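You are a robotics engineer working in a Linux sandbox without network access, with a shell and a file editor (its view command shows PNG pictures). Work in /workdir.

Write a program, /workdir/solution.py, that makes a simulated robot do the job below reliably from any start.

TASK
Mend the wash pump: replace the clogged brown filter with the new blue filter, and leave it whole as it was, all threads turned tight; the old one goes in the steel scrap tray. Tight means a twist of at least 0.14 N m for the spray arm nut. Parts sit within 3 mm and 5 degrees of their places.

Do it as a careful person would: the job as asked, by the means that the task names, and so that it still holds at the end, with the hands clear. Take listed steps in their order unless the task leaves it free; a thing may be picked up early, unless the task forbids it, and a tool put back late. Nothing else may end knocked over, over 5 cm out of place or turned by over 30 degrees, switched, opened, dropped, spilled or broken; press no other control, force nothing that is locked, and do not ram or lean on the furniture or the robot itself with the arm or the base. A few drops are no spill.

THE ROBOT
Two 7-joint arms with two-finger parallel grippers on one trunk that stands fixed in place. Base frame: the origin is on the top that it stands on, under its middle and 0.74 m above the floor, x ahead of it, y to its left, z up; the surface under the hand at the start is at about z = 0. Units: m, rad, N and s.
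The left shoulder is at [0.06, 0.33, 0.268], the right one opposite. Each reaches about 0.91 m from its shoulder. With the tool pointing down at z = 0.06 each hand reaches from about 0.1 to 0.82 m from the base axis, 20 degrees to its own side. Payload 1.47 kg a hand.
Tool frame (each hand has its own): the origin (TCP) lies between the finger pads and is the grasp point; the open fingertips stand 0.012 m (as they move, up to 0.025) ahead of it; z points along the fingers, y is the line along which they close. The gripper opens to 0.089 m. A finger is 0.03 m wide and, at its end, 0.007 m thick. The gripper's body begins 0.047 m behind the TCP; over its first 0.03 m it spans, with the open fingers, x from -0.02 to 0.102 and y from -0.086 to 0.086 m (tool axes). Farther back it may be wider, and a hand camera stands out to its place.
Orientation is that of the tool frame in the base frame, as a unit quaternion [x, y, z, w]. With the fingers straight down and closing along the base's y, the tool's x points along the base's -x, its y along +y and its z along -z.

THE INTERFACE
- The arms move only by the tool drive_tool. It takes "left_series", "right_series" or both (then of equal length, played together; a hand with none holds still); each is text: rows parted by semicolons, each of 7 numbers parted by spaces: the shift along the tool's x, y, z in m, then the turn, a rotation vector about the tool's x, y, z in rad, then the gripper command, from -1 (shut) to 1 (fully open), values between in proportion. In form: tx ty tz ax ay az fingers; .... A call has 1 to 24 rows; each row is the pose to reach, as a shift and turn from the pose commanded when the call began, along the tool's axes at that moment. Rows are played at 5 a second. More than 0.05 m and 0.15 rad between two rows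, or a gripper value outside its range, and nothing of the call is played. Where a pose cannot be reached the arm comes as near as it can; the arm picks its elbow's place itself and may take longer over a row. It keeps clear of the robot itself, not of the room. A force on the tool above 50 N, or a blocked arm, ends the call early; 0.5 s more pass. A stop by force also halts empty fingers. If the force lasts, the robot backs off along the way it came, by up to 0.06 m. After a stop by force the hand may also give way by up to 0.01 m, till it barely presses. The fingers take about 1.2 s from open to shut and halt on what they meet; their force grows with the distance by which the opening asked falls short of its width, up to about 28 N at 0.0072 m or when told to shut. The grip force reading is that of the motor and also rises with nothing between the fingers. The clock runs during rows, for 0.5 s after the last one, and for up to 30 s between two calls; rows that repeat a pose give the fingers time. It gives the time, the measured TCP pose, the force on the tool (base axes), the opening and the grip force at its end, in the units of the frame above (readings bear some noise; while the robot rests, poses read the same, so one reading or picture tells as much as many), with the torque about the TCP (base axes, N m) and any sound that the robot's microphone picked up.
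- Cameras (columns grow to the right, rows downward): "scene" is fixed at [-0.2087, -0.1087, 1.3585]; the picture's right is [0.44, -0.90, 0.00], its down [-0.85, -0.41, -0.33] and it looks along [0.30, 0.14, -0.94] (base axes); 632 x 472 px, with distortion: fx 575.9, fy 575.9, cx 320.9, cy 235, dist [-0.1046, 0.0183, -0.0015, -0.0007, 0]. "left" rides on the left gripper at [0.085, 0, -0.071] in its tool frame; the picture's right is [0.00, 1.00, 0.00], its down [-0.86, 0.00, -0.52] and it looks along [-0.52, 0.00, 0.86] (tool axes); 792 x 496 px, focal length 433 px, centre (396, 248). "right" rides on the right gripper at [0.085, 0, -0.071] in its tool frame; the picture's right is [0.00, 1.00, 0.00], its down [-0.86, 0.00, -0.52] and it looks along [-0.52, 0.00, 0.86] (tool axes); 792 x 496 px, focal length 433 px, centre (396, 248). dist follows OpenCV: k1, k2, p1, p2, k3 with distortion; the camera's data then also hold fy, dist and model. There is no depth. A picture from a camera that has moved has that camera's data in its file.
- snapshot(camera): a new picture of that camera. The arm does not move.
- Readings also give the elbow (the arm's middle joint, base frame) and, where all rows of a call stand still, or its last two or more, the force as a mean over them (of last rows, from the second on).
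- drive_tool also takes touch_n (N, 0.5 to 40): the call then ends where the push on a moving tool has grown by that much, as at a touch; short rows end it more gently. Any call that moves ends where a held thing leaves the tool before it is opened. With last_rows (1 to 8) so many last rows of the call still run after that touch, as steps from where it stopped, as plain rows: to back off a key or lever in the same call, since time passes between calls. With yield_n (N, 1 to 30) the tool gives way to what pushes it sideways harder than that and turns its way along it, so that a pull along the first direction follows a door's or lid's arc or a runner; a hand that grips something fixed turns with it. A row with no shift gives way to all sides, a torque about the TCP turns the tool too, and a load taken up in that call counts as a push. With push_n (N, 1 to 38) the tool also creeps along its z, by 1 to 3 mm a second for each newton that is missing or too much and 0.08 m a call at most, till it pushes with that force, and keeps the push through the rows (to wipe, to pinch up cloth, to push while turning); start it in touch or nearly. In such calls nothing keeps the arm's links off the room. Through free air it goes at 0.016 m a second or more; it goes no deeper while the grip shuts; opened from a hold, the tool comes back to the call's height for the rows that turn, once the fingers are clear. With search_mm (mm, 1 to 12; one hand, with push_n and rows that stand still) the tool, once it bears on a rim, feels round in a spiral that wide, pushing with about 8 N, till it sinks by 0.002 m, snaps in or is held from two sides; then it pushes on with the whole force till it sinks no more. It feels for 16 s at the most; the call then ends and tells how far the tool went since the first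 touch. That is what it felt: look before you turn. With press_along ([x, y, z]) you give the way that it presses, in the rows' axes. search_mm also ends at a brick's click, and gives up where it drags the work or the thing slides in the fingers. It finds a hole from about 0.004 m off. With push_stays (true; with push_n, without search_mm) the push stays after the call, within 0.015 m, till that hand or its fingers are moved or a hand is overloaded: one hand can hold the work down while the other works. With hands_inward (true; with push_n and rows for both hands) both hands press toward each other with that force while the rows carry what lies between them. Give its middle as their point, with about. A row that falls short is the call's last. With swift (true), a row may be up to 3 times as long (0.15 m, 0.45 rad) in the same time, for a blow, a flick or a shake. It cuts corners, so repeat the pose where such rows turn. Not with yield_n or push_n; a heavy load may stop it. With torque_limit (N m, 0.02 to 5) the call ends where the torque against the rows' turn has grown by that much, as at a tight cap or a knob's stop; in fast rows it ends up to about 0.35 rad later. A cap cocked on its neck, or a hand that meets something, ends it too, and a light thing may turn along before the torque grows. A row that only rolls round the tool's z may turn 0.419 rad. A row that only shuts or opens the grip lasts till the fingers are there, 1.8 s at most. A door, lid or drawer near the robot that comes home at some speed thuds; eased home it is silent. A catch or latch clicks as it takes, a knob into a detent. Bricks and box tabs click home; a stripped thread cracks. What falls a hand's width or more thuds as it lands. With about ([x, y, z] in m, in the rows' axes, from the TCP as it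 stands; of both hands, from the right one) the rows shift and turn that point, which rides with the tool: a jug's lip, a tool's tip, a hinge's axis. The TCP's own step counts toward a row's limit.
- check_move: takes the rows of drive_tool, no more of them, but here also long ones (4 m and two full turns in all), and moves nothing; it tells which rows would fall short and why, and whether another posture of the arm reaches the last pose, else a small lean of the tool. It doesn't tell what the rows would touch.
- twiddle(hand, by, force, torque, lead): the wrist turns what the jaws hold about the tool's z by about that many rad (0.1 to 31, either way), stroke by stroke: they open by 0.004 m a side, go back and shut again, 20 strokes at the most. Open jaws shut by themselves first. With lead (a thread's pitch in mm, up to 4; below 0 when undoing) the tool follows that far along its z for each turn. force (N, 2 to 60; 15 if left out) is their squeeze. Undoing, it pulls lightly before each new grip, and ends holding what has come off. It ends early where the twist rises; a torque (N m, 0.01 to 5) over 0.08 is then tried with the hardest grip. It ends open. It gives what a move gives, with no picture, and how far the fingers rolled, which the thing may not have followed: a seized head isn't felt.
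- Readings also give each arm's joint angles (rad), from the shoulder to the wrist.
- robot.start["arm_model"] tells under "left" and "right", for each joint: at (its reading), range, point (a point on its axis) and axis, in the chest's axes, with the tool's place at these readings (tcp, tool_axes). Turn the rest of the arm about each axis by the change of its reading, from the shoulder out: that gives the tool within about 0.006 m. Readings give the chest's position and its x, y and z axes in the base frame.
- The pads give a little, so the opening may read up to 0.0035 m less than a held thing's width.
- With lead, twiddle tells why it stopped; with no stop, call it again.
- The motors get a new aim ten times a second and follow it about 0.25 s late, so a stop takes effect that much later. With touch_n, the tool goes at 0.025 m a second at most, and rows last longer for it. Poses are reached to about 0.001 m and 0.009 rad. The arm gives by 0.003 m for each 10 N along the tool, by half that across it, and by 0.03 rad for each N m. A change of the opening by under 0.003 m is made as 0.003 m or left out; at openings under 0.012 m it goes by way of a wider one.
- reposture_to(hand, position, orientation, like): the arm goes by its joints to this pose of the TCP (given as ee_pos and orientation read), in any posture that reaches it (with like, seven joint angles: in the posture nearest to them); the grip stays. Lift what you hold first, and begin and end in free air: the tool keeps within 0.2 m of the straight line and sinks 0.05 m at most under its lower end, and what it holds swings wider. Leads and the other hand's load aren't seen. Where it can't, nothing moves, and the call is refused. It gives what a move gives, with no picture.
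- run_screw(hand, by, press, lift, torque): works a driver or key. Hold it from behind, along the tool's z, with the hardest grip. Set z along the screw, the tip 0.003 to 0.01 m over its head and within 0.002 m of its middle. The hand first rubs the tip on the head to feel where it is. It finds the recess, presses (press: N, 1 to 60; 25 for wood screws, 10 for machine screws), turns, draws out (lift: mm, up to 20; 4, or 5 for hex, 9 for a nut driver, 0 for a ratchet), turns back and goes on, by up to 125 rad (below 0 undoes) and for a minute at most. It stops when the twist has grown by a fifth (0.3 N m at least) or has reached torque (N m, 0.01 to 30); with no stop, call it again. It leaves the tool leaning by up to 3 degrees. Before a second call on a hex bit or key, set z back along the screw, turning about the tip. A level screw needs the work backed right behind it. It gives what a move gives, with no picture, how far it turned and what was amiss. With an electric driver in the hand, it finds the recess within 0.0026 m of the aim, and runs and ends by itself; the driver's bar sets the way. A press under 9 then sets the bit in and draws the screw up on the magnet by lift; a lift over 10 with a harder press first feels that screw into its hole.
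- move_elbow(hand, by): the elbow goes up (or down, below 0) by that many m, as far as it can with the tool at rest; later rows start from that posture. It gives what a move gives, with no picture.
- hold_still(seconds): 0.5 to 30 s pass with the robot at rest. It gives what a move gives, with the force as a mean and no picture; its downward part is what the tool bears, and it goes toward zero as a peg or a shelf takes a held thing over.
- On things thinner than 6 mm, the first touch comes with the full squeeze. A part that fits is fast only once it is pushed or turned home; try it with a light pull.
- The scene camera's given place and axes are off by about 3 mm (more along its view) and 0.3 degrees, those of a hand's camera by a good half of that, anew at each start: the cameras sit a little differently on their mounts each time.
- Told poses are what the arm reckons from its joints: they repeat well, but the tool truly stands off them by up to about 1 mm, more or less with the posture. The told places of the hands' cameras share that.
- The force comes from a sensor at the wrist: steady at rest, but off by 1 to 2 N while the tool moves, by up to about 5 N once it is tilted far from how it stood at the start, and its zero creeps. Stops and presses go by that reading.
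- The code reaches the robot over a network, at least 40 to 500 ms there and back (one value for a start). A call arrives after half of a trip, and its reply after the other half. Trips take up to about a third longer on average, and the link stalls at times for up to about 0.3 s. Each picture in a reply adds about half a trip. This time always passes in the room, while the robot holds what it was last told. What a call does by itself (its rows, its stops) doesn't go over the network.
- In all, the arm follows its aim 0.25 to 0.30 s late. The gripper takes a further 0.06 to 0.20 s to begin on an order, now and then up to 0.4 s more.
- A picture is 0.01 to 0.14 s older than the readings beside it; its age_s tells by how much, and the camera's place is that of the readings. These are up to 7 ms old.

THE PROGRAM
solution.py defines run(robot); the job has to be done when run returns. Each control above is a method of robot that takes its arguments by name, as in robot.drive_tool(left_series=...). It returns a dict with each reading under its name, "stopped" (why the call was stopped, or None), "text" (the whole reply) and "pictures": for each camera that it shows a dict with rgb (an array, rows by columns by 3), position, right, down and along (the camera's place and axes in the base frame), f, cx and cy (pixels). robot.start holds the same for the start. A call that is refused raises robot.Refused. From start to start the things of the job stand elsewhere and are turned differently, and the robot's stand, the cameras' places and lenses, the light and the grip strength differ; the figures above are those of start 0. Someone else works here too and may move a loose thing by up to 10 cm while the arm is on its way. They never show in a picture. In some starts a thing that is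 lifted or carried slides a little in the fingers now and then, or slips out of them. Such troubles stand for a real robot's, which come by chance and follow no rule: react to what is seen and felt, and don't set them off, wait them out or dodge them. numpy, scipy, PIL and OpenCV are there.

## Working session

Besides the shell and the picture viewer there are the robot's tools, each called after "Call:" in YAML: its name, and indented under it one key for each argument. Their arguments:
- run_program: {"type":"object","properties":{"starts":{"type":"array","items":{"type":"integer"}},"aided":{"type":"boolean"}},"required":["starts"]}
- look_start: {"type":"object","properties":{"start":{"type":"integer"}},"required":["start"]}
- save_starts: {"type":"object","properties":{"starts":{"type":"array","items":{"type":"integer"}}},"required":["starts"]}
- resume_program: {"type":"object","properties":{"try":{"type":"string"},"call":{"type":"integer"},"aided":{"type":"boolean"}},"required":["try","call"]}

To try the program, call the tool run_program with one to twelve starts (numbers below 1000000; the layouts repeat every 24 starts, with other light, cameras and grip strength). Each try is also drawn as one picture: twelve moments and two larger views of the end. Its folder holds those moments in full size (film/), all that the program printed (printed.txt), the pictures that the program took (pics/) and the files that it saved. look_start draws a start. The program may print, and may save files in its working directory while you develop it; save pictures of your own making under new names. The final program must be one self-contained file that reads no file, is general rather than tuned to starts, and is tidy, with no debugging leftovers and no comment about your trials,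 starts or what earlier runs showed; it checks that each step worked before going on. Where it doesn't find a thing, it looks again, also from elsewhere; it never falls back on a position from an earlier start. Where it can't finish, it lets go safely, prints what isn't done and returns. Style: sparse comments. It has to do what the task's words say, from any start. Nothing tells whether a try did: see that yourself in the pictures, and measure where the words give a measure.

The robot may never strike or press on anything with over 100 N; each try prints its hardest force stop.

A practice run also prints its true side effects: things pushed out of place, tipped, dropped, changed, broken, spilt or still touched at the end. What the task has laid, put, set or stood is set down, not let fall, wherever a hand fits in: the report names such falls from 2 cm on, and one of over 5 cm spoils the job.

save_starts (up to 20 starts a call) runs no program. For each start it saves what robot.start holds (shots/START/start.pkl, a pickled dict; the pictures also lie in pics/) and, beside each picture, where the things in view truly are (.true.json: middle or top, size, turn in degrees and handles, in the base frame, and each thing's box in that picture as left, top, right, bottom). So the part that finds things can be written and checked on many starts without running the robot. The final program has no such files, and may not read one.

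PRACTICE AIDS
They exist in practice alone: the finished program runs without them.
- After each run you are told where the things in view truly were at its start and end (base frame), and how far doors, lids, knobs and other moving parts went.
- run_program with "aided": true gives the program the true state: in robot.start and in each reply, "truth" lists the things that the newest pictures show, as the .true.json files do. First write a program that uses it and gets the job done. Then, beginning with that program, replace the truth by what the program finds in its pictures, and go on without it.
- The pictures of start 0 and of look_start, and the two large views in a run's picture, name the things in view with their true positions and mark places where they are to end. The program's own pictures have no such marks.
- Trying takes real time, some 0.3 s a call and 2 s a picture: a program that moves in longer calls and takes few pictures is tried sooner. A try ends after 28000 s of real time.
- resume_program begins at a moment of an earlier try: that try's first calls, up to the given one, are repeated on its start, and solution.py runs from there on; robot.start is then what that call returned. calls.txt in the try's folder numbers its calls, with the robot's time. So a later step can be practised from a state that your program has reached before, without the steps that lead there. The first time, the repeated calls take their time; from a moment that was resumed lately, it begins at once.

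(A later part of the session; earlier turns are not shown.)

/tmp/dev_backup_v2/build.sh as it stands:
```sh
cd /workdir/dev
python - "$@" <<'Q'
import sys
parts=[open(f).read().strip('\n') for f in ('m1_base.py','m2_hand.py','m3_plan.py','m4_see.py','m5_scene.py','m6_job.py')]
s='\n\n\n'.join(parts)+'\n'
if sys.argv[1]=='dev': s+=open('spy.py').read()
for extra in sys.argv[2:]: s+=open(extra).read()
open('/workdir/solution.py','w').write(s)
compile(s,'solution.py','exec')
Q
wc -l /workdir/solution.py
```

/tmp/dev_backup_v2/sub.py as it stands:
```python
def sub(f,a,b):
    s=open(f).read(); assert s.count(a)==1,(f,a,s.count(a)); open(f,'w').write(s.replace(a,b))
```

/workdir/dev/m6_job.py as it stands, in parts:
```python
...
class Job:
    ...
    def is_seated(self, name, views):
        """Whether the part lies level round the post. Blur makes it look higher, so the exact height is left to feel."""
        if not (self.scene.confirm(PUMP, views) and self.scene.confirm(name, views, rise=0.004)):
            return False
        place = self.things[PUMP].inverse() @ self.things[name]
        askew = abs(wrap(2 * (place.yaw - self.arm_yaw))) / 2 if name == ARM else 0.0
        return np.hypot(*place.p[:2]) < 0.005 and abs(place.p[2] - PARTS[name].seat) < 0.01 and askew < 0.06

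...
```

```bash
cd /workdir/dev; python - <<'E'
from sub import sub
sub('m6_job.py','''"""Whether the part lies level round the post. Blur makes it look higher, so the exact height is left to feel."""''','''"""Whether the part lies level round the post. Blur makes it look higher, so its height is left to feel."""''')
E
bash build.sh final; awk 'length>120' ../solution.py | wc -l; cp ../solution.py keep/v4_final.py; ls ../runs/037_start142 | head -20; cat m1_base.py m2_hand.py
```

```text
1459 /workdir/solution.py
0
calls.txt
calls2.txt
d000_survey-sweep-views_from.jpg
d001_survey-sweep-views_from.jpg
d002_survey-sweep-views_from.jpg
d003_survey-sweep-views_from.jpg
d004_survey-study_pump-views_from.jpg
d005_survey-study_pump-views_from.jpg
d006_survey-study_pump-views_from.jpg
d007_survey-study_pump-views_from.jpg
d008_fetch-take-approach-still_there.jpg
d009_fetch-take-approach-still_there.jpg
d010_fetch-take-approach-still_there.jpg
d011_fetch-take-unscrew-regrip.jpg
d012_fetch-take-unscrew-regrip.jpg
d013_fetch-take-unscrew-regrip.jpg
d014_fetch-take-unscrew-regrip.jpg
d015_fetch-take-unscrew-regrip.jpg
d016_fetch-take-unscrew-regrip.jpg
d017_fetch-take-unscrew-regrip.jpg
"""Replaces the wash pump's filter: nut off, spray arm off, filters swapped, all put back and tightened."""
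from contextlib import contextmanager, suppress
from dataclasses import dataclass
from itertools import product

import cv2
import numpy as np
from scipy.spatial.transform import Rotation

UP = np.array([0.0, 0.0, 1.0])
FULL_OPENING = 0.0887

NUT, ARM, OLD, NEW = "nut", "spray arm", "brown filter", "blue filter"
PUMP, TRAY, LEAFLET = "pump", "tray", "leaflet"
# On its side the spray arm has another outline and is gripped differently, so it goes by another name.
TOPPLED = "toppled spray arm"
ROUND, BARS = (NUT, OLD, NEW), (ARM, TOPPLED)


@dataclass(frozen=True)
class Part:
    width: float        # across the hub that is gripped
    height: float
    radius: float       # greatest reach from the axis
    grip: float         # height of the grasp point over the underside
    seat: float = 0.0   # height of the underside on the pump
    blade: float = 0.0  # width across a blade


PARTS = {
    NUT: Part(0.038, 0.020, 0.019, 0.026, 0.100),
    ARM: Part(0.042, 0.022, 0.120, 0.026, 0.076, blade=0.0235),
    OLD: Part(0.040, 0.030, 0.065, 0.033, 0.046),
    NEW: Part(0.040, 0.030, 0.065, 0.033, 0.046),
    TOPPLED: Part(0.022, 0.042, 0.120, 0.043, blade=0.016),
}
DECK, STUD_TOP, PITCH = 0.050, 0.113, 0.00175
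TRAY_HALF, TRAY_RIM, TRAY_FLOOR = 0.095, 0.022, 0.004
LEAFLET_HALF, LEAFLET_FOOT, LEAFLET_RIDGE, LEAFLET_TOP = 0.21, 0.0965, 0.045, 0.265


class Trouble(Exception):
    """A step didn't work out."""


def wrap(angle):
    return (angle + np.pi) % (2 * np.pi) - np.pi


def turn(vector):
    return Rotation.from_rotvec(vector).as_matrix()


def rotvec(matrix):
    return Rotation.from_matrix(matrix).as_rotvec()


def unit(vector):
    return vector / np.linalg.norm(vector)


def ring(radius, z, count, start=0.0, end=2 * np.pi):
    a = start + (np.arange(count) + 0.5) * (end - start) / count
    return np.c_[radius * np.cos(a), radius * np.sin(a), np.full(count, z)]


@dataclass(frozen=True)
class Pose:
    """A frame. A thing's origin is the middle of its underside, its x lies along its length."""
    p: np.ndarray
    R: np.ndarray

    @staticmethod
    def flat(x, y, z=0.0, yaw=0.0):
        return Pose(np.array([x, y, z], float), turn(yaw * UP))

    @staticmethod
    def tool(p, heading, lean=0.0):
        """Fingers down, camera towards heading; lean tips the fingers away from the camera's side."""
        return Pose(np.array(p, float), turn(heading * UP) @ np.diag([1.0, -1.0, -1.0]) @ turn([0, -lean, 0]))

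    def __matmul__(self, other):
        return Pose(self.p + self.R @ other.p, self.R @ other.R)

    def inverse(self):
        return Pose(-self.R.T @ self.p, self.R.T)

    def apply(self, points):
        return points @ self.R.T + self.p

    def shifted(self, by):
        return Pose(self.p + by, self.R)

    def at_height(self, z):
        return self.shifted((z - self.p[2]) * UP)

    def levelled(self):
        return Pose.flat(*self.p, self.yaw)

    def backed(self, distance):
        return self.shifted(-distance * self.R[:, 2])

    def spun(self, angle):
        return self @ Pose.flat(0, 0, 0, angle)

    @property
    def yaw(self):
        return np.arctan2(self.R[1, 0], self.R[0, 0])

    @property
    def tilt(self):
        return np.arccos(np.clip(self.R[2, 2], -1, 1))


def apart(a, b):
    return np.linalg.norm(a.p[:2] - b.p[:2])


def difference(a, b):
    """The distance and the angle between two poses."""
    return np.array([np.linalg.norm(a.p - b.p), np.linalg.norm(rotvec(a.R.T @ b.R))])


class Hand:
    """One arm, moved by poses in the base frame. The arms share their latest reading."""

    def __init__(self, robot, side, reading):
        self.robot, self.side, self.reading = robot, side, reading
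        self.shoulder = np.add(robot.start["arm_model"][side]["point"][0], robot.start["chest position"])
        self.opening = FULL_OPENING

    def read(self, name):
        return np.array(self.reading[f"{self.side}_{name}"], float)

    @property
    def pose(self):
        return Pose(self.read("ee_pos"), Rotation.from_quat(self.read("orientation")).as_matrix())

    @property
    def width(self):
        return float(self.read("gripper_width"))

    def polar(self, pose):
        """Radius, azimuth, heading off the radius (about the last joint's angle) and the tool's lean."""
        d = pose.p[:2] - self.shoulder[:2]
        azimuth = np.arctan2(d[1], d[0])
        heading = np.arctan2(-pose.R[1, 1], -pose.R[0, 1]) - np.pi / 2
        lean = rotvec(Pose.tool(pose.p, heading).R.T @ pose.R)
        return np.hypot(*d), azimuth, wrap(heading - azimuth), lean

    def reaches(self, pose, roll_limit=2.3):
        flange = pose.p - 0.247 * pose.R[:, 2] - self.shoulder
        along = flange @ pose.R[:, 2]
        across = np.sqrt(max(flange @ flange - along ** 2, 0.0))
        _, azimuth, roll, _ = self.polar(pose)
        return 0.141 < np.hypot(along, across - 0.076) < 0.61 and abs(roll) <= roll_limit and abs(azimuth) < 2.4

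    def series(self, rows):
        fingers = 2 * self.opening / FULL_OPENING - 1
        text = ";".join(" ".join(f"{v:.5f}" for v in (*row, fingers)) for row in rows)
        return {f"{self.side}_series": text}

    def rows_to(self, poses):
        back, rows, last = self.pose.inverse(), [], np.zeros(3)
        for pose in poses:
            relative = back @ pose
            spin = rotvec(relative.R)
            last = spin - 2 * np.pi * unit(spin) if np.linalg.norm(spin - last) > np.pi else spin
            rows.append(np.r_[relative.p, last])
        return rows

    def play(self, rows, **options):
        self.reading.update(self.robot.drive_tool(**self.series(rows), **options))
        return self.reading["stopped"]

    def follow(self, waypoints, step=0.03, **options):
        """Goes through the waypoints; returns why it was stopped, or None."""
        todo = list(waypoints)
        while todo:
            poses, last = [], self.pose
            while todo and len(poses) < 24:
                shift, spin = todo[0].p - last.p, rotvec(last.R.T @ todo[0].R)
                count = max(1, np.ceil(max(np.linalg.norm(shift) / step, np.linalg.norm(spin) / 0.13)))
                last = Pose(last.p + shift / count, last.R @ turn(spin / count))
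                poses.append(last)
                if count == 1:
                    todo.pop(0)
            if self.play(self.rows_to(poses), **options):
                return self.reading["stopped"]
        return None

    def error(self, goal):
        return difference(self.pose, goal)

    def settle(self, goal, within=0.0006):
        for _ in range(3):
            shift, spin = self.error(goal)
            if shift < within and spin < 12 * within:
                return
            if shift > 0.02 or spin > 0.1:
                break
            self.follow([goal])
        if self.error(goal)[0] > max(0.003, within):
            raise Trouble(f"the {self.side} hand fell short of its pose")

    def can_follow(self, waypoints):
        picks = np.unique(np.linspace(0, len(waypoints) - 1, 12).round().astype(int))
        reply = self.robot.check_move(**self.series(self.rows_to([waypoints[i] for i in picks])))
        return "fall short" not in reply["text"]

    def feel_to(self, goal, force, step=0.005):
        """Moves slowly to the goal; True if it met something first."""
        return bool(self.follow([goal], step, touch_n=force))

    def roll(self, angle, feed=0.0, step=0.4, **options):
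        count = int(np.ceil(abs(angle) / step))
        return self.play([np.array([0, 0, feed, 0, 0, angle]) * k / count for k in range(1, count + 1)], **options)

    def set_opening(self, opening):
        self.opening = min(opening, FULL_OPENING)
        self.play([np.zeros(6)])

    def feel_for_hole(self, millimetres):
        self.play([np.zeros(6)], push_n=6, search_mm=millimetres, press_along=list(-self.pose.R[2]))

    def raise_elbow(self):
        self.reading.update(self.robot.move_elbow(hand=self.side, by=0.2))

    def reposture(self, pose, like):
        orientation = Rotation.from_matrix(pose.R).as_quat()
        self.reading.update(self.robot.reposture_to(hand=self.side, position=list(pose.p),
                                                    orientation=list(orientation), like=like))

    def rest(self, seconds=0.5):
        self.reading.update(self.robot.hold_still(seconds=seconds))
```

```bash
cd /workdir/dev; cat m3_plan.py m5_scene.py
```

```text
def cylinder(radius, z0, z1):
    return np.vstack([ring(radius, z0, 16), ring(radius, z1, 16)])


def box(xs, ys, zs):
    return np.array([(x, y, z) for x in xs for y in ys for z in zs], float)


FILTER_SOLIDS = [cylinder(0.065, 0, 0.005), cylinder(0.020, 0, 0.030)]
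SOLIDS = {
    NUT: [cylinder(0.019, 0, 0.020)],
    ARM: [cylinder(0.021, 0, 0.022), box((-0.12, 0.12), (-0.012, 0.012), (0.004, 0.018))],
    OLD: FILTER_SOLIDS,
    NEW: FILTER_SOLIDS,
    TOPPLED: [box((-0.021, 0.021), (-0.011, 0.011), (0, 0.042)), box((-0.12, 0.12), (-0.008, 0.008), (0.008, 0.034))],
    PUMP: [box((-0.097, 0.097), (-0.08, 0.08), (0, 0.045)), cylinder(0.007, 0, STUD_TOP)],
    TRAY: [],
    LEAFLET: [np.array([(x, y, z) for x in (-LEAFLET_HALF, LEAFLET_HALF)
                        for y, z in ((-LEAFLET_FOOT, 0), (LEAFLET_RIDGE, LEAFLET_TOP), (LEAFLET_FOOT, 0))])],
}


def finger_solids(opening):
    half = opening / 2
    reach = 0.024 - 0.012 * (opening / FULL_OPENING) ** 2
    return [np.vstack([box((-0.015, 0.015), (side * half, side * (half + 0.007)), [reach]),
                       box((-0.016, 0.016), (side * half, side * (half + 0.016)), [-0.045])]) for side in (-1, 1)]


def gripper_outline(opening):
    """Points on the gripper's lower and outer faces, in the tool frame."""
    half = opening / 2
    profile = [(half + 0.007, 0.023), (half, 0.023), (half + 0.013, 0.0), (half + 0.022, -0.02),
               (half + 0.042, -0.047), (half + 0.042, -0.08)]
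    fingers = [(x, side * y, z) for y, z in profile for side in (-1, 1) for x in (-0.016, 0.016)]
    camera = [(x, y, z) for x, z in ((0.03, -0.047), (0.065, -0.047), (0.102, -0.047), (0.112, -0.085))
              for y in (-0.022, 0.022)]
    return np.vstack([fingers, camera, ring(0.05, -0.08, 8), ring(0.07, -0.2, 8)])


def part_outline(name):
    if name in BARS:
        return np.array([(x, y, 0.0) for x in np.linspace(-0.12, 0.12, 11) for y in (-0.012, 0.012)])
    radius = PARTS[name].radius
    return np.vstack([ring(radius, 0, 16 if radius > 0.03 else 6), ring(radius / 2, 0, 7), np.zeros((1, 3))])


class Terrain:
    """The things on the table and the robot's own feet, as heights that the hand has to stay above."""
    WALL = 9.0

    def __init__(self, things, shoulders, skip=()):
        self.things = {name: pose for name, pose in things.items() if name not in skip}
        self.shoulders = shoulders

    def height(self, points, margin):
        x, y = points[..., 0], points[..., 1]
        top = np.zeros(x.shape)

        def raise_to(inside, z):
            np.maximum(top, np.where(inside, z, 0.0), out=top)

        for shoulder in self.shoulders:
            radius = np.hypot(x - shoulder[0], y - shoulder[1])
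            raise_to(radius < 0.064 + margin, 0.03)
            raise_to(radius < 0.048 + margin, self.WALL)
        raise_to((x < 0.08 + margin) & (abs(y) < 0.045 + margin), 0.16)
        raise_to((x < 0.035 + margin) & (abs(y) < 0.035 + margin), self.WALL)
        for name, pose in self.things.items():
            cos, sin = np.cos(pose.yaw), np.sin(pose.yaw)
            u = (x - pose.p[0]) * cos + (y - pose.p[1]) * sin
            v = (y - pose.p[1]) * cos - (x - pose.p[0]) * sin
            radius = np.hypot(u, v) - margin
            if name == PUMP:
                raise_to((abs(u) < 0.098 + margin) & (abs(v) < 0.082 + margin), DECK)
                raise_to((u < 0.146 + margin) & (u > -0.128 - margin) & (abs(v) < 0.04 + margin), DECK)
                raise_to(radius < 0.012, STUD_TOP)
            elif name == TRAY:
                extent = np.maximum(abs(u), abs(v))
                raise_to(extent < TRAY_HALF, TRAY_FLOOR)
                raise_to(abs(extent - TRAY_HALF + 0.004) < 0.004 + margin, TRAY_RIM)
            elif name == LEAFLET:
                slack = margin + 0.01
                front = (v + LEAFLET_FOOT + slack) / (LEAFLET_FOOT + LEAFLET_RIDGE)
                back = (LEAFLET_FOOT + slack - v) / (LEAFLET_FOOT - LEAFLET_RIDGE)
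                slope = np.minimum(np.minimum(front, back), 1.0)
                raise_to((abs(u) < LEAFLET_HALF + slack) & (slope > 0), LEAFLET_TOP * slope + 0.01)
            else:
                for solid in SOLIDS[name]:
                    long, wide = solid[:, :2].max(axis=0) + margin
                    inside = (abs(u) < long) & (abs(v) < wide) & (radius < np.hypot(*solid[0, :2]))
                    raise_to(inside, pose.apply(solid)[:, 2].max())
        return top

    def headroom(self, points, margin):
        """By how much the lowest of the points clears what is under it."""
        return (points[..., 2] - self.height(points, margin)).min(axis=-1)


def arch(along, floor):
    """The lowest line without dips that stays on or above floor."""
    hull = []
    for point in zip(along, floor):
        while len(hull) > 1 and ((hull[-1][0] - hull[-2][0]) * (point[1] - hull[-2][1])
                                 >= (hull[-1][1] - hull[-2][1]) * (point[0] - hull[-2][0])):
            hull.pop()
        hull.append(point)
    return np.interp(along, *np.transpose(hull))


def plan_routes(hand, start, goal, outline, terrain, margin=0.012, clearance=0.015):
    """Paths round the hand's shoulder that clear the terrain, the lowest and shortest first."""
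    (r0, a0, roll0, lean0), (r1, a1, roll1, lean1) = hand.polar(start), hand.polar(goal)
    length = np.hypot(r1 - r0, (a1 - a0) * (r0 + r1) / 2) + 0.1 * abs(a1 + roll1 - a0 - roll0)
    along = np.linspace(0, 1, int(length / 0.012) + 3)
    routes = []
    for bow in (0.0, -0.03, 0.03, -0.06, 0.07) if length > 0.1 else (0.0,):
        for early in (1.0, 0.5, 2.0) if abs(roll1 - roll0) > 0.5 else (1.0,):
            poses = []
            for t in along:
                radius, azimuth = r0 + (r1 - r0) * t + bow * np.sin(np.pi * t), a0 + (a1 - a0) * t
                s = t ** early if early >= 1 else 1 - (1 - t) ** (1 / early)
                p = hand.shoulder * [1, 1, 0] + radius * np.array([np.cos(azimuth), np.sin(azimuth), 0])
                pose = Pose.tool(p, azimuth + roll0 + (roll1 - roll0) * s)
                poses.append(Pose(p, pose.R @ turn(lean0 + (lean1 - lean0) * t)))
            floor = clearance - terrain.headroom(np.array([pose.apply(outline) for pose in poses]), margin)
            if floor[1:-1].max() > 0.42:
                continue
            floor[0], floor[-1] = max(start.p[2], floor[1]), max(goal.p[2], floor[-2])
            heights = arch(along, floor)
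            while heights.max() < 0.42 and not all(hand.reaches(pose.at_height(z), np.pi)
                                                   for pose, z in zip(poses[1:-1], heights[1:-1])):
                heights = heights + 0.02
            if heights.max() < 0.43:
                path = [pose.at_height(z) for pose, z in zip(poses, heights)]
                routes.append((heights.max() + heights.mean() + 0.2 * abs(bow) + 0.002 * (early != 1), path))
    return [thin_out(path) + [goal] for _, path in sorted(routes, key=lambda route: route[0])]


def thin_out(path):
    kept = [path[0]]
    for pose, following in zip(path[1:], path[2:]):
        if any(difference(kept[-1], following) > (0.029, 0.125)):
            kept.append(pose)
    return kept + [path[-1]]


def lies(name):
    return BARS if name in BARS else (name,)


def loose(name):
    """How freely a part that has fallen may rise and tip in a fit."""
    return dict(rise=0.02, tilt=1e-5 if name == NUT else 0.2)


def leanings(name):
    """The tilts from which a fallen part is fitted."""
    if name in (OLD, NEW):
        vectors = [np.zeros(3), *ring(0.35, 0, 6), *ring(0.75, 0, 8)]
    else:
        vectors = [[0, pitch, 0] for pitch in ((0, -0.25, 0.25, -0.5, 0.5) if name in BARS else (0,))]
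    return [Pose(np.zeros(3), turn(vector)) for vector in vectors]


class Scene:
    """Where the things are, as far as the working hand's camera has shown."""
    SUPPORT = {NUT: 0.4, ARM: 0.5, TOPPLED: 0.5, OLD: 0.33, NEW: 0.45, PUMP: 0.42, TRAY: 0.42, LEAFLET: 0.35}
    LOW, HIGH = np.array([-0.1, -0.45]), np.array([0.75, 0.85])
    CELL = 0.01

    def __init__(self, robot, hand, shoulders):
        self.robot, self.hand, self.shoulders = robot, hand, shoulders
        self.things = {}
        self.held, self.in_hand = None, None
        self.arm_upright = True
        self.mount = np.zeros(6)
        axes = (np.arange(low, high, self.CELL) for low, high in zip(self.LOW, self.HIGH))
        self.cells = np.stack(np.meshgrid(*axes, [0.0], indexing="ij"), axis=-1)[:, :, 0]
        self.bare = np.zeros(self.cells.shape[:2], bool)

    def lie(self, name):
        """The name that a thing goes by as it lies now."""
        return next(lie for lie in lies(name) if lie in self.things)

    def terrain(self, *skip):
        return Terrain(self.things, self.shoulders, (self.held, *skip))

    def solids(self, *skip):
        feet = [solid + shoulder * [1, 1, 0] for shoulder in self.shoulders
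                for solid in (cylinder(0.05, 0, 0.28), cylinder(0.064, 0, 0.015))]
        mast = box((-0.04, 0.08), (-0.045, 0.045), (0, 0.16))
        return [*feet, mast, *(pose.apply(solid) for name, pose in self.things.items()
                               if name not in (self.held, *skip) for solid in SOLIDS[name])]

    def on_post(self, name):
        return name in PARTS and name in self.things and apart(self.things[name], self.things[PUMP]) < 0.008

    def in_tray(self, name):
        place = (self.things[TRAY].inverse() @ self.things[name]).p
        return abs(place[:2]).max() < TRAY_HALF - PARTS[name].radius and place[2] < 0.012

    def update(self, name, pose):
        if name in self.things and name in (*BARS, PUMP, TRAY):
            period = np.pi / 2 if name == TRAY else np.pi
            pose = pose.spun(period * np.round(wrap(self.things[name].yaw - pose.yaw) / period))
        if name == PUMP and PUMP in self.things:
            change = pose @ self.things[PUMP].inverse()
            self.things.update({part: change @ self.things[part] for part in PARTS if self.on_post(part)})
        for lie in lies(name):
            self.things.pop(lie, None)
        self.things[name] = pose

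    def look(self):
        tool, side = self.hand.pose, self.hand.side
        picture = self.robot.snapshot(camera=side)["pictures"][side]
        view = View(picture, [tool.apply(solid) for solid in finger_solids(self.hand.width)], self.mount)
        if self.held:
            if self.held != TOPPLED:
                self.measure_grip(view)
            view.solids += [(tool @ self.in_hand).apply(solid) for solid in SOLIDS[self.held]]
        return view

    def measure_grip(self, view):
        """Follows a part that slides or tips in the fingers. Of the dark nut only the height shows."""
        tool = self.hand.pose
        limits = dict(level=1e-5, rise=0.005) if self.held == NUT else dict(level=0.003, rise=0.005, tilt=0.05)
        best = max((fit(self.held, (tool @ self.in_hand).shifted(-slide * UP), [view], [], 0.003, **limits)
                    for slide in (0, 0.005, 0.010, 0.015)), key=lambda sighting: sighting.support)
        if best.support > 0.8 * self.SUPPORT[self.held]:
            self.in_hand = tool.inverse() @ best.pose

    def believes(self, sighting, views):
        name = sighting.name
        if sighting.support < self.SUPPORT[name] or sighting.seen < 0.18 or sighting.doubt > 0.002:
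            return False
        if name not in (OLD, NEW):
            return True
        rim = sighting.pose.apply(ring(0.0625, 0.005, 48))
        tints = np.concatenate([colours[seen] @ BLUE for colours, seen in
                                (view.colours(rim, self.solids(OLD, NEW)) for view in views)])
        return np.mean(tints * (1 if name == NEW else -1) > 0.08) > 0.5 if len(tints) else False

    def confirm(self, name, views, keep=True, reach=0.005, **limits):
        """Whether the thing shows about where it is thought to be; if so, its pose is refined."""
        sighting = fit(name, self.things[name], views, self.solids(name), reach, **limits)
        believed = self.believes(sighting, views)
        if believed and keep:
            self.update(name, sighting.pose)
        return believed

    def shows_nozzles(self, views):
        """Whether the spray arm's blades show the dark dots of their upper side."""
        xs, ys = np.arange(0.028, 0.078, 0.0005), np.arange(-0.006, 0.0061, 0.0005)
        blades = np.stack(np.meshgrid(np.r_[-xs[::-1], xs], ys, [0.018], indexing="ij"), axis=-1)[:, :, 0]
        patch, dips = np.ones((15, 15), np.uint8), []
        for view in views:
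            colours, seen = view.colours(self.things[ARM].apply(blades), self.solids(ARM))
            dip = cv2.morphologyEx(colours @ BRIGHT, cv2.MORPH_BLACKHAT, patch)
            dips.extend(dip[cv2.erode(seen.astype(np.uint8), patch) > 0])
        return np.count_nonzero(np.greater(dips, 0.2)) > 0.012 * len(dips)

    def bounds(self, near, reach):
        return (self.LOW, self.HIGH) if near is None else (near.p[:2] - reach, near.p[:2] + reach)

    def guess_on_post(self, name, views):
        axis = self.things[PUMP].p[:2]
        return candidates(name, PARTS[name].seat, views, self.solids(*lies(name)), axis, axis + 0.001, 1)[0]

    def possible(self, name, pose):
        """Whether a thing can rest like this, without being inside something else."""
        if name == TOPPLED and abs(pose.R[2, 1]) > 0.3:
            return False
        if name == NUT and apart(pose, self.things[PUMP]) < 0.032:
            return pose.p[2] > PARTS[NUT].seat - 0.006
        return pose.p[2] > max(self.terrain(name, *PARTS).height(pose.p, -0.015) - 0.03, -0.006)

    def plausible(self, sightings, views):
        """The sightings that are clear and possible, the best first."""
        clear = [s for s in sightings
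                 if s.seen > 0.55 and s.support > 1.3 * self.SUPPORT[s.name] and self.possible(s.name, s.pose)]
        return (s for s in sorted(clear, key=lambda s: -s.merit) if self.believes(s, views))

    def search(self, name, views, near=None):
        """Looks for a thing that stands level on the table, with slack for a camera that isn't calibrated yet."""
        solids = self.solids(name, *(part for part in PARTS if name == PUMP and self.on_post(part)))
        sightings = [fit(name, guess, views, solids, 0.015, 0.006)
                     for guess in candidates(name, 0.0, views, solids, *self.bounds(near, 0.16))]
        best = next(self.plausible(sightings, views), None)
        if best:
            self.update(name, best.pose)
            self.confirm(name, views, slack=0.0015)
        return bool(best)

    def suspects(self, name, views, near, reach):
        """Places where a part may be that was moved or has fallen, be it level, leaning or on its side."""
        solids, sightings, distinct = self.solids(*lies(name)), [], []
        for lie in lies(name):
            guesses = [guess for z in (0.0, 0.025, 0.05, 0.075)
                       for guess in candidates(lie, z, views, solids, *self.bounds(near, reach), 3)]
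            if PARTS[lie].seat:
                guesses.append(self.guess_on_post(lie, views))
            sightings += [fit(lie, guess @ leaning, views, solids, 0.012, 0.0015, **loose(lie))
                          for guess in guesses for leaning in leanings(lie)]
        for sighting in self.plausible(sightings, views):
            if all(apart(sighting.pose, other.pose) > 0.03 for other in distinct):
                distinct.append(sighting)
        return distinct[:3]

    def verify(self, name, views, near):
        """Measures a part that was lost in views from close by; whether it is there."""
        for suspect in self.suspects(name, views, near, 0.03):
            name = suspect.name
            sighting = fit(name, suspect.pose, views, self.solids(*lies(name)), **loose(name))
            if sighting.support > 1.3 * self.SUPPORT[name]:
                pose = sighting.pose.levelled() if sighting.pose.tilt < 0.07 else sighting.pose
                self.update(name, pose.at_height(0.0) if pose.p[2] < 0.004 else pose)
                if name in BARS:
                    self.arm_upright = name == ARM and self.shows_nozzles(views)
                return True
        return False

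    def calibrate(self, views):
        self.mount = calibrate(self.things, [PUMP, NUT], views, self.solids)
        for view in views:
            view.set_mount(self.mount)

    def mark_bare(self, views):
        """Notes where the green table top itself has been seen."""
        for view in views:
            colours, seen = view.colours(self.cells, self.solids())
            self.bare |= seen & (colours @ NOT_GREEN < -0.12)

    def bare_share(self, points):
        index = np.rint((points[..., :2] - self.LOW) / self.CELL).astype(int)
        index = np.clip(index, 0, np.array(self.bare.shape) - 1)
        return self.bare[index[..., 0], index[..., 1]].mean(axis=-1)
```

```bash
cd /workdir/dev; cat m4_see.py
```

```text
BRIGHT = np.array([1, 1, 1]) / 3
BLUE = np.array([-0.6, 0, 0.6])
NOT_GREEN = np.array([1.0, -2.0, 1.0])
WHITE, DARK = 0.6 * NOT_GREEN + BRIGHT, 0.6 * NOT_GREEN - BRIGHT


@dataclass(frozen=True)
class Edge:
    """A line on a thing, across which a mix of the log colours rises from outside to inside."""
    points: np.ndarray
    normals: np.ndarray
    colour: np.ndarray
    drop: float = 0.0   # on the side that faces the camera, the outline lies this much lower

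    def seen_from(self, eye):
        facing = np.einsum("ij,ij->i", eye - self.points, self.normals) > 0
        return self.points - np.outer(facing, self.drop * UP)


def circle(radius, z, count, colour, drop=0.0, centres=((0, 0),), arcs=((0, 2 * np.pi),)):
    normals = np.vstack([ring(1, 0, count, *arc) for arc in arcs])
    points = np.vstack([radius * normals + [x, y, z] for x, y in centres])
    return Edge(points, np.tile(normals, (len(centres), 1)), colour, drop)


def lines(segments, count, colour, drop=0.0):
    """Straight edges, each with the inside on its left as seen from above."""
    t = (np.arange(count)[:, None] + 0.5) / count
    ends = np.array(segments, float)
    normals = [unit(np.cross(b - a, UP)) for a, b in ends]
    return Edge(np.vstack([a + t * (b - a) for a, b in ends]), np.repeat(normals, count, axis=0), colour, drop)


def both_ways(*segments):
    return [*segments, *(np.multiply(segment, [-1, -1, 1]) for segment in segments)]


def rectangle(x, y, z, corner):
    return both_ways([(x, corner - y, z), (x, y - corner, z)], [(x - corner, y, z), (corner - x, y, z)])


def leaflet_edges():
    w, foot, ridge, top = LEAFLET_HALF, -LEAFLET_FOOT, LEAFLET_RIDGE, LEAFLET_TOP
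    edges = [lines([[(-w, foot, 0), (w, foot, 0)]], 60, NOT_GREEN)]
    for z in (0.02, 0.06, 0.10):
        y = foot + (ridge - foot) * z / top
        step = 0.02 * np.array([0, (ridge - foot) / top, 1])
        sides = [[[w, y, z] - step, [w, y, z] + step], [[-w, y, z] + step, [-w, y, z] - step]]
        edges.append(lines(sides, 10, NOT_GREEN + 0.5 * BRIGHT))
    return edges


SCREWS = [(x, y) for x in (-0.086, 0.086) for y in (-0.068, 0.068)]
EDGES = {
    NUT: [circle(0.0183, 0.0175, 32, DARK, 0.0175), circle(0.0172, 0.02, 20, BRIGHT)],
    ARM: [lines(both_ways([(0.022, -0.0129, 0.014), (0.113, -0.0099, 0.014)],
                          [(0.113, 0.0099, 0.014), (0.022, 0.0129, 0.014)]), 10, WHITE),
          circle(0.0212, 0.0207, 8, WHITE, arcs=((1.0, 2.14), (-2.14, -1.0))),
          circle(0.0117, 0.021, 24, -BRIGHT)],
    OLD: [circle(0.0659, 0.005, 56, -1.5 * BLUE, 0.004), circle(0.0604, 0.0045, 24, BLUE - 0.5 * BRIGHT)],
    NEW: [circle(0.0656, 0.0047, 48, 0.15 * BRIGHT + BLUE, 0.005), circle(0.0604, 0.0037, 32, -BLUE),
          circle(0.0198, 0.029, 24, BLUE, 0.0265)],
    TOPPLED: [lines(both_ways([(0.024, -0.008, 0.031), (0.11, -0.008, 0.029)],
                              [(0.11, 0.008, 0.029), (0.024, 0.008, 0.031)]), 10, WHITE, 0.018),
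              lines(both_ways([(-0.008, -0.0113, 0.041), (0.008, -0.0113, 0.041)]), 5, WHITE, 0.04),
              lines(both_ways([(0.12, -0.003, 0.025), (0.12, 0.003, 0.025)]), 4, WHITE, 0.008)],
    PUMP: [lines(rectangle(0.0988, 0.0813, 0.047, 0.012), 10, NOT_GREEN - 0.4 * BRIGHT),
           circle(0.0038, 0.051, 10, BRIGHT, centres=SCREWS), circle(0.069, 0.0503, 32, -BRIGHT)],
    TRAY: [lines(rectangle(TRAY_HALF, TRAY_HALF, TRAY_RIM, 0.012), 16, NOT_GREEN)],
    LEAFLET: leaflet_edges(),
}


def nudged(pose, step):
    return Pose(pose.p + step[:3], turn(step[3:]) @ pose.R)


def cut(solid, depth):
    """The part of a convex solid on one side of a plane, given its points' depths on that side."""
    kept = depth > 0
    share = depth[kept, None] / (depth[kept, None] - depth[~kept])
    crossings = solid[kept, None] + share[..., None] * (solid[~kept] - solid[kept, None])
    return np.vstack([solid[kept], crossings.reshape(-1, 3)])


class View:
    """A picture of a hand's camera. The solids (convex point sets) are what rides with that hand."""

    def __init__(self, picture, solids=(), mount=np.zeros(6)):
        self.image = np.log(cv2.GaussianBlur(picture["rgb"].astype(np.float32), (0, 0), 0.8) + 25)
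        axes = Rotation.from_matrix(np.column_stack([picture[k] for k in ("right", "down", "along")]))
        self.told = Pose(np.array(picture["position"], float), axes.as_matrix())
        self.f, self.centre = picture["f"], np.array([picture["cx"], picture["cy"]])
        self.solids = list(solids)
        self.set_mount(mount)

    def set_mount(self, mount):
        self.camera = self.told @ Pose(mount[:3], turn(mount[3:]))

    def project(self, points):
        q = (points - self.camera.p) @ self.camera.R
        return self.f * q[..., :2] / np.maximum(q[..., 2:], 0.005) + self.centre

    def clear(self, solids, z):
        """The pixels in which none of the solids hides what lies at height z."""
        mask = np.zeros(self.image.shape[:2], np.float32)
        mask[4:-4, 4:-4] = 1
        for points in (*solids, *self.solids):
            if points[:, 2].max() > z + 0.002:
                above = cut(points, points[:, 2] - z)
                ahead = cut(above, (above - self.camera.p) @ self.camera.R[:, 2] - 0.01)
                if len(ahead):
                    cv2.fillConvexPoly(mask, cv2.convexHull(self.project(ahead).astype(np.int32)), 0)
        return cv2.erode(mask, np.ones((5, 5), np.uint8))

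    @staticmethod
    def sample(image, pixels, border=cv2.BORDER_CONSTANT):
        return cv2.remap(image, pixels.astype(np.float32), None, cv2.INTER_LINEAR, borderMode=border)

    def colours(self, points, solids):
        """The log colours at level points, and which of the points are in sight."""
        pixels = self.project(points).reshape(len(points), -1, 2)
        return self.sample(self.image, pixels), self.sample(self.clear(solids, points[..., 2].max()), pixels) > 0.99

    def slopes(self, edge, z, grid, cell, solids):
        """Squashed colour gradients on a level grid, and where that grid is seen."""
        distance = max(self.camera.p[2] - z, 0.05)
        feature = cv2.GaussianBlur(self.image @ edge.colour.astype(np.float32), (0, 0), 0.35 * cell * self.f / distance)
        field, seen = np.zeros(grid.shape[:2] + (2,), np.float32), np.zeros(grid.shape[:2], np.float32)
        for level, side in ((z, 1), (z - edge.drop, -1)) if edge.drop else ((z, 0),):
            pixels = self.project(grid + level * UP)
            clear = self.sample(self.clear(solids, level), pixels) > 0.99
            slope = np.dstack(np.gradient(self.sample(feature, pixels, cv2.BORDER_REPLICATE)))
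            valid = clear & (side * np.einsum("ijk,ijk->ij", slope, (self.camera.p - grid)[..., :2]) >= 0)
            field += slope * (valid / (np.linalg.norm(slope, axis=2) + 0.06))[..., None]
            seen = np.maximum(seen, clear)
        return field, seen

    def match(self, edges, pose, solids, reach):
        """For the visible edge points: their place on the thing, the pixel found, the normal and the strength."""
        found, eye = [], pose.inverse().apply(self.camera.p)
        for edge in edges:
            local = edge.seen_from(eye)
            points = pose.apply(local)
            pixels = self.project(points)
            tangent = self.project(pose.apply(local + 1e-4 * np.cross(UP, edge.normals))) - pixels
            tangent /= np.linalg.norm(tangent, axis=1, keepdims=True) + 1e-12
            normal = np.c_[-tangent[:, 1], tangent[:, 0]]
            span = int(np.clip(reach * self.f / np.linalg.norm(eye), 2, 30)) + 1
            steps = np.arange(-span - 1, span + 2)
            line = pixels[:, None] + steps[:, None] * normal[:, None]
            strips = [self.sample(self.image, line + k * tangent[:, None]) for k in (-1.5, 0, 1.5)]
            profile = np.mean(strips, axis=0) @ edge.colour
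            rise = profile[:, :-2] - profile[:, 2:]
            peak = (rise[:, 1:-1] >= rise[:, :-2]) & (rise[:, 1:-1] > rise[:, 2:])
            worth = np.tanh(rise[:, 1:-1] / 0.3) * peak * (1 - 0.5 * (steps[2:-2] / span) ** 2)
            best = worth.argmax(axis=1) + 1
            a, b, c = (rise[np.arange(len(best)), best + k] for k in (-1, 0, 1))
            offset = steps[best + 1] + np.clip(0.5 * (a - c) / np.minimum(a - 2 * b + c, -1e-9), -0.5, 0.5)
            strength = np.clip((b - 0.03) / 0.09, 0, 1) * (worth.max(axis=1) > 0)
            seen = self.sample(self.clear(solids, points[:, 2].max()), pixels[:, None])[:, 0] > 0.99
            found.append(np.c_[local, pixels + offset[:, None] * normal, normal, strength][seen])
        return np.vstack(found)

    def misfit(self, found, pose):
        return np.einsum("ij,ij->i", self.project(pose.apply(found[:, :3])) - found[:, 3:5], found[:, 5:7])


def solve(misfit, weights, x, spread, scale):
    """Robust least squares for x, which is expected within spread of zero. Gives x and its uncertainty."""
    for _ in range(5):
        r = misfit(x)
        jacobian = np.column_stack([(misfit(x + 1e-6 * e) - r) / 1e-6 for e in np.eye(len(x))])
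        weighted = jacobian.T * (weights / (1 + (r / scale) ** 2) ** 2)
        normal = weighted @ jacobian + np.diag(spread ** -2.0)
        x = x - np.linalg.solve(normal, weighted @ r + x / spread ** 2)
    return x, np.sqrt(np.diag(np.linalg.inv(normal)))


@dataclass(frozen=True)
class Sighting:
    name: str
    pose: Pose
    support: float   # the share of the visible outline that shows an edge where it should
    seen: float      # visible outline, in whole outlines
    doubt: float     # uncertainty of the place, m

    @property
    def merit(self):
        return self.support * min(self.seen, 1.5)


def freedom(name, level=0.02, rise=1e-5, tilt=1e-5):
    return np.array([level, level, rise, tilt, tilt, 1e-5 if name in ROUND else 0.2])


def fit(name, pose, views, solids, reach=0.005, slack=0.0008, **limits):
    """Moves a thing's outline from pose onto the edges in the views."""
    edges, step, spread = EDGES[name], np.zeros(6), freedom(name, **limits)
    pixel = np.mean([np.linalg.norm(view.camera.p - pose.p) / view.f for view in views])
    for width in (reach, reach, reach / 2 + slack, 3 * slack, 2 * slack):
        found = [view.match(edges, nudged(pose, step), solids, width) for view in views]
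        weights = np.concatenate([f[:, 7] for f in found])

        def misfit(x):
            moved = nudged(pose, x)
            return np.concatenate([view.misfit(f, moved) for view, f in zip(views, found)])

        scale = max((width if width > 2 * slack else slack) / pixel, 1.5)
        step, doubt = solve(misfit, weights, step, spread, scale)
    support = weights @ (abs(misfit(step)) < 1.4 * scale) / (len(weights) + 4)
    seen = len(weights) / sum(len(edge.points) for edge in edges)
    return Sighting(name, nudged(pose, step), support, seen, np.hypot(*doubt[:2]))


def calibrate(things, names, views, solids_without):
    """How the hand's camera truly sits on its mount, from views of the same things with the wrist turned."""
    spread = np.r_[[0.002] * 3, [0.004] * 3, np.ravel([freedom(name) for name in names])]
    x = np.zeros(len(spread))

    def posed(x):
        for view in views:
            view.set_mount(x[:6])
        return {name: nudged(things[name], step) for name, step in zip(names, x[6:].reshape(-1, 6))}

    def misfit(x):
        poses = posed(x)
        return np.concatenate([view.misfit(f, poses[name]) for name, view, f in found])

    for reach, scale in ((0.006, 12), (0.003, 4), (0.0015, 1.5)):
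        found = [(name, view, view.match(EDGES[name], pose, solids_without(name), reach))
                 for name, pose in posed(x).items() for view in views]
        x, _ = solve(misfit, np.concatenate([f[:, 7] for *_, f in found]) / 16, x, spread, scale)
    return x[:6]


SEARCH = {NUT: (0.002, 1), ARM: (0.003, 45), OLD: (0.002, 1), NEW: (0.002, 1), TOPPLED: (0.003, 45),
          PUMP: (0.003, 45), TRAY: (0.004, 30), LEAFLET: (0.008, 90)}


def candidates(name, z, views, solids, low, high, count=8):
    """The likeliest level poses of a thing with its underside at z, between two corners."""
    cell, headings = SEARCH[name]
    half = int(max(np.linalg.norm(edge.points[:, :2], axis=1).max() for edge in EDGES[name]) / cell) + 2
    xs, ys = (np.arange(a - half * cell, b + half * cell, cell) for a, b in zip(low, high))
    grid = np.dstack([*np.meshgrid(xs, ys, indexing="ij"), np.zeros((len(xs), len(ys)))])
    maps = []
    for edge in EDGES[name]:
        fields, seens = zip(*(view.slopes(edge, z + edge.points[:, 2].mean(), grid, cell, solids) for view in views))
        share = 1 / np.maximum(sum(seens), 1)
        maps.append((*np.moveaxis(sum(fields) * share[..., None], 2, 0), sum(seens) * share))
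    best, best_yaw = -1.0, 0.0
    whole = sum(len(edge.points) for edge in EDGES[name])
    for yaw in np.arange(headings) / headings * {LEAFLET: 2, TRAY: 0.5}.get(name, 1) * np.pi:
        spin, sums = turn(yaw * UP), np.zeros((3, len(xs) - 2 * half, len(ys) - 2 * half), np.float32)
        for edge, layers in zip(EDGES[name], maps):
            cells = np.rint(edge.points @ spin.T / cell).astype(int) + half
            for (i, j, _), (nx, ny, _) in zip(cells, edge.normals @ spin.T):
                window = np.s_[i:i + sums.shape[1], j:j + sums.shape[2]]
                for total, layer, factor in zip(sums, layers, (-nx, -ny, 1)):
                    total += np.float32(factor) * layer[window]
        score = (sums[0] + sums[1]) / (sums[2] + 0.5 * whole)
        best_yaw = np.where(score > best, yaw, best_yaw)
        best = np.maximum(best, score)
    peaks = np.argwhere(best >= cv2.dilate(best, np.ones((7, 7), np.uint8)))
    peaks = peaks[np.argsort(-best[tuple(peaks.T)])[:count]]
    return [Pose.flat(xs[i + half], ys[j + half], z, best_yaw[i, j]) for i, j in peaks]
```

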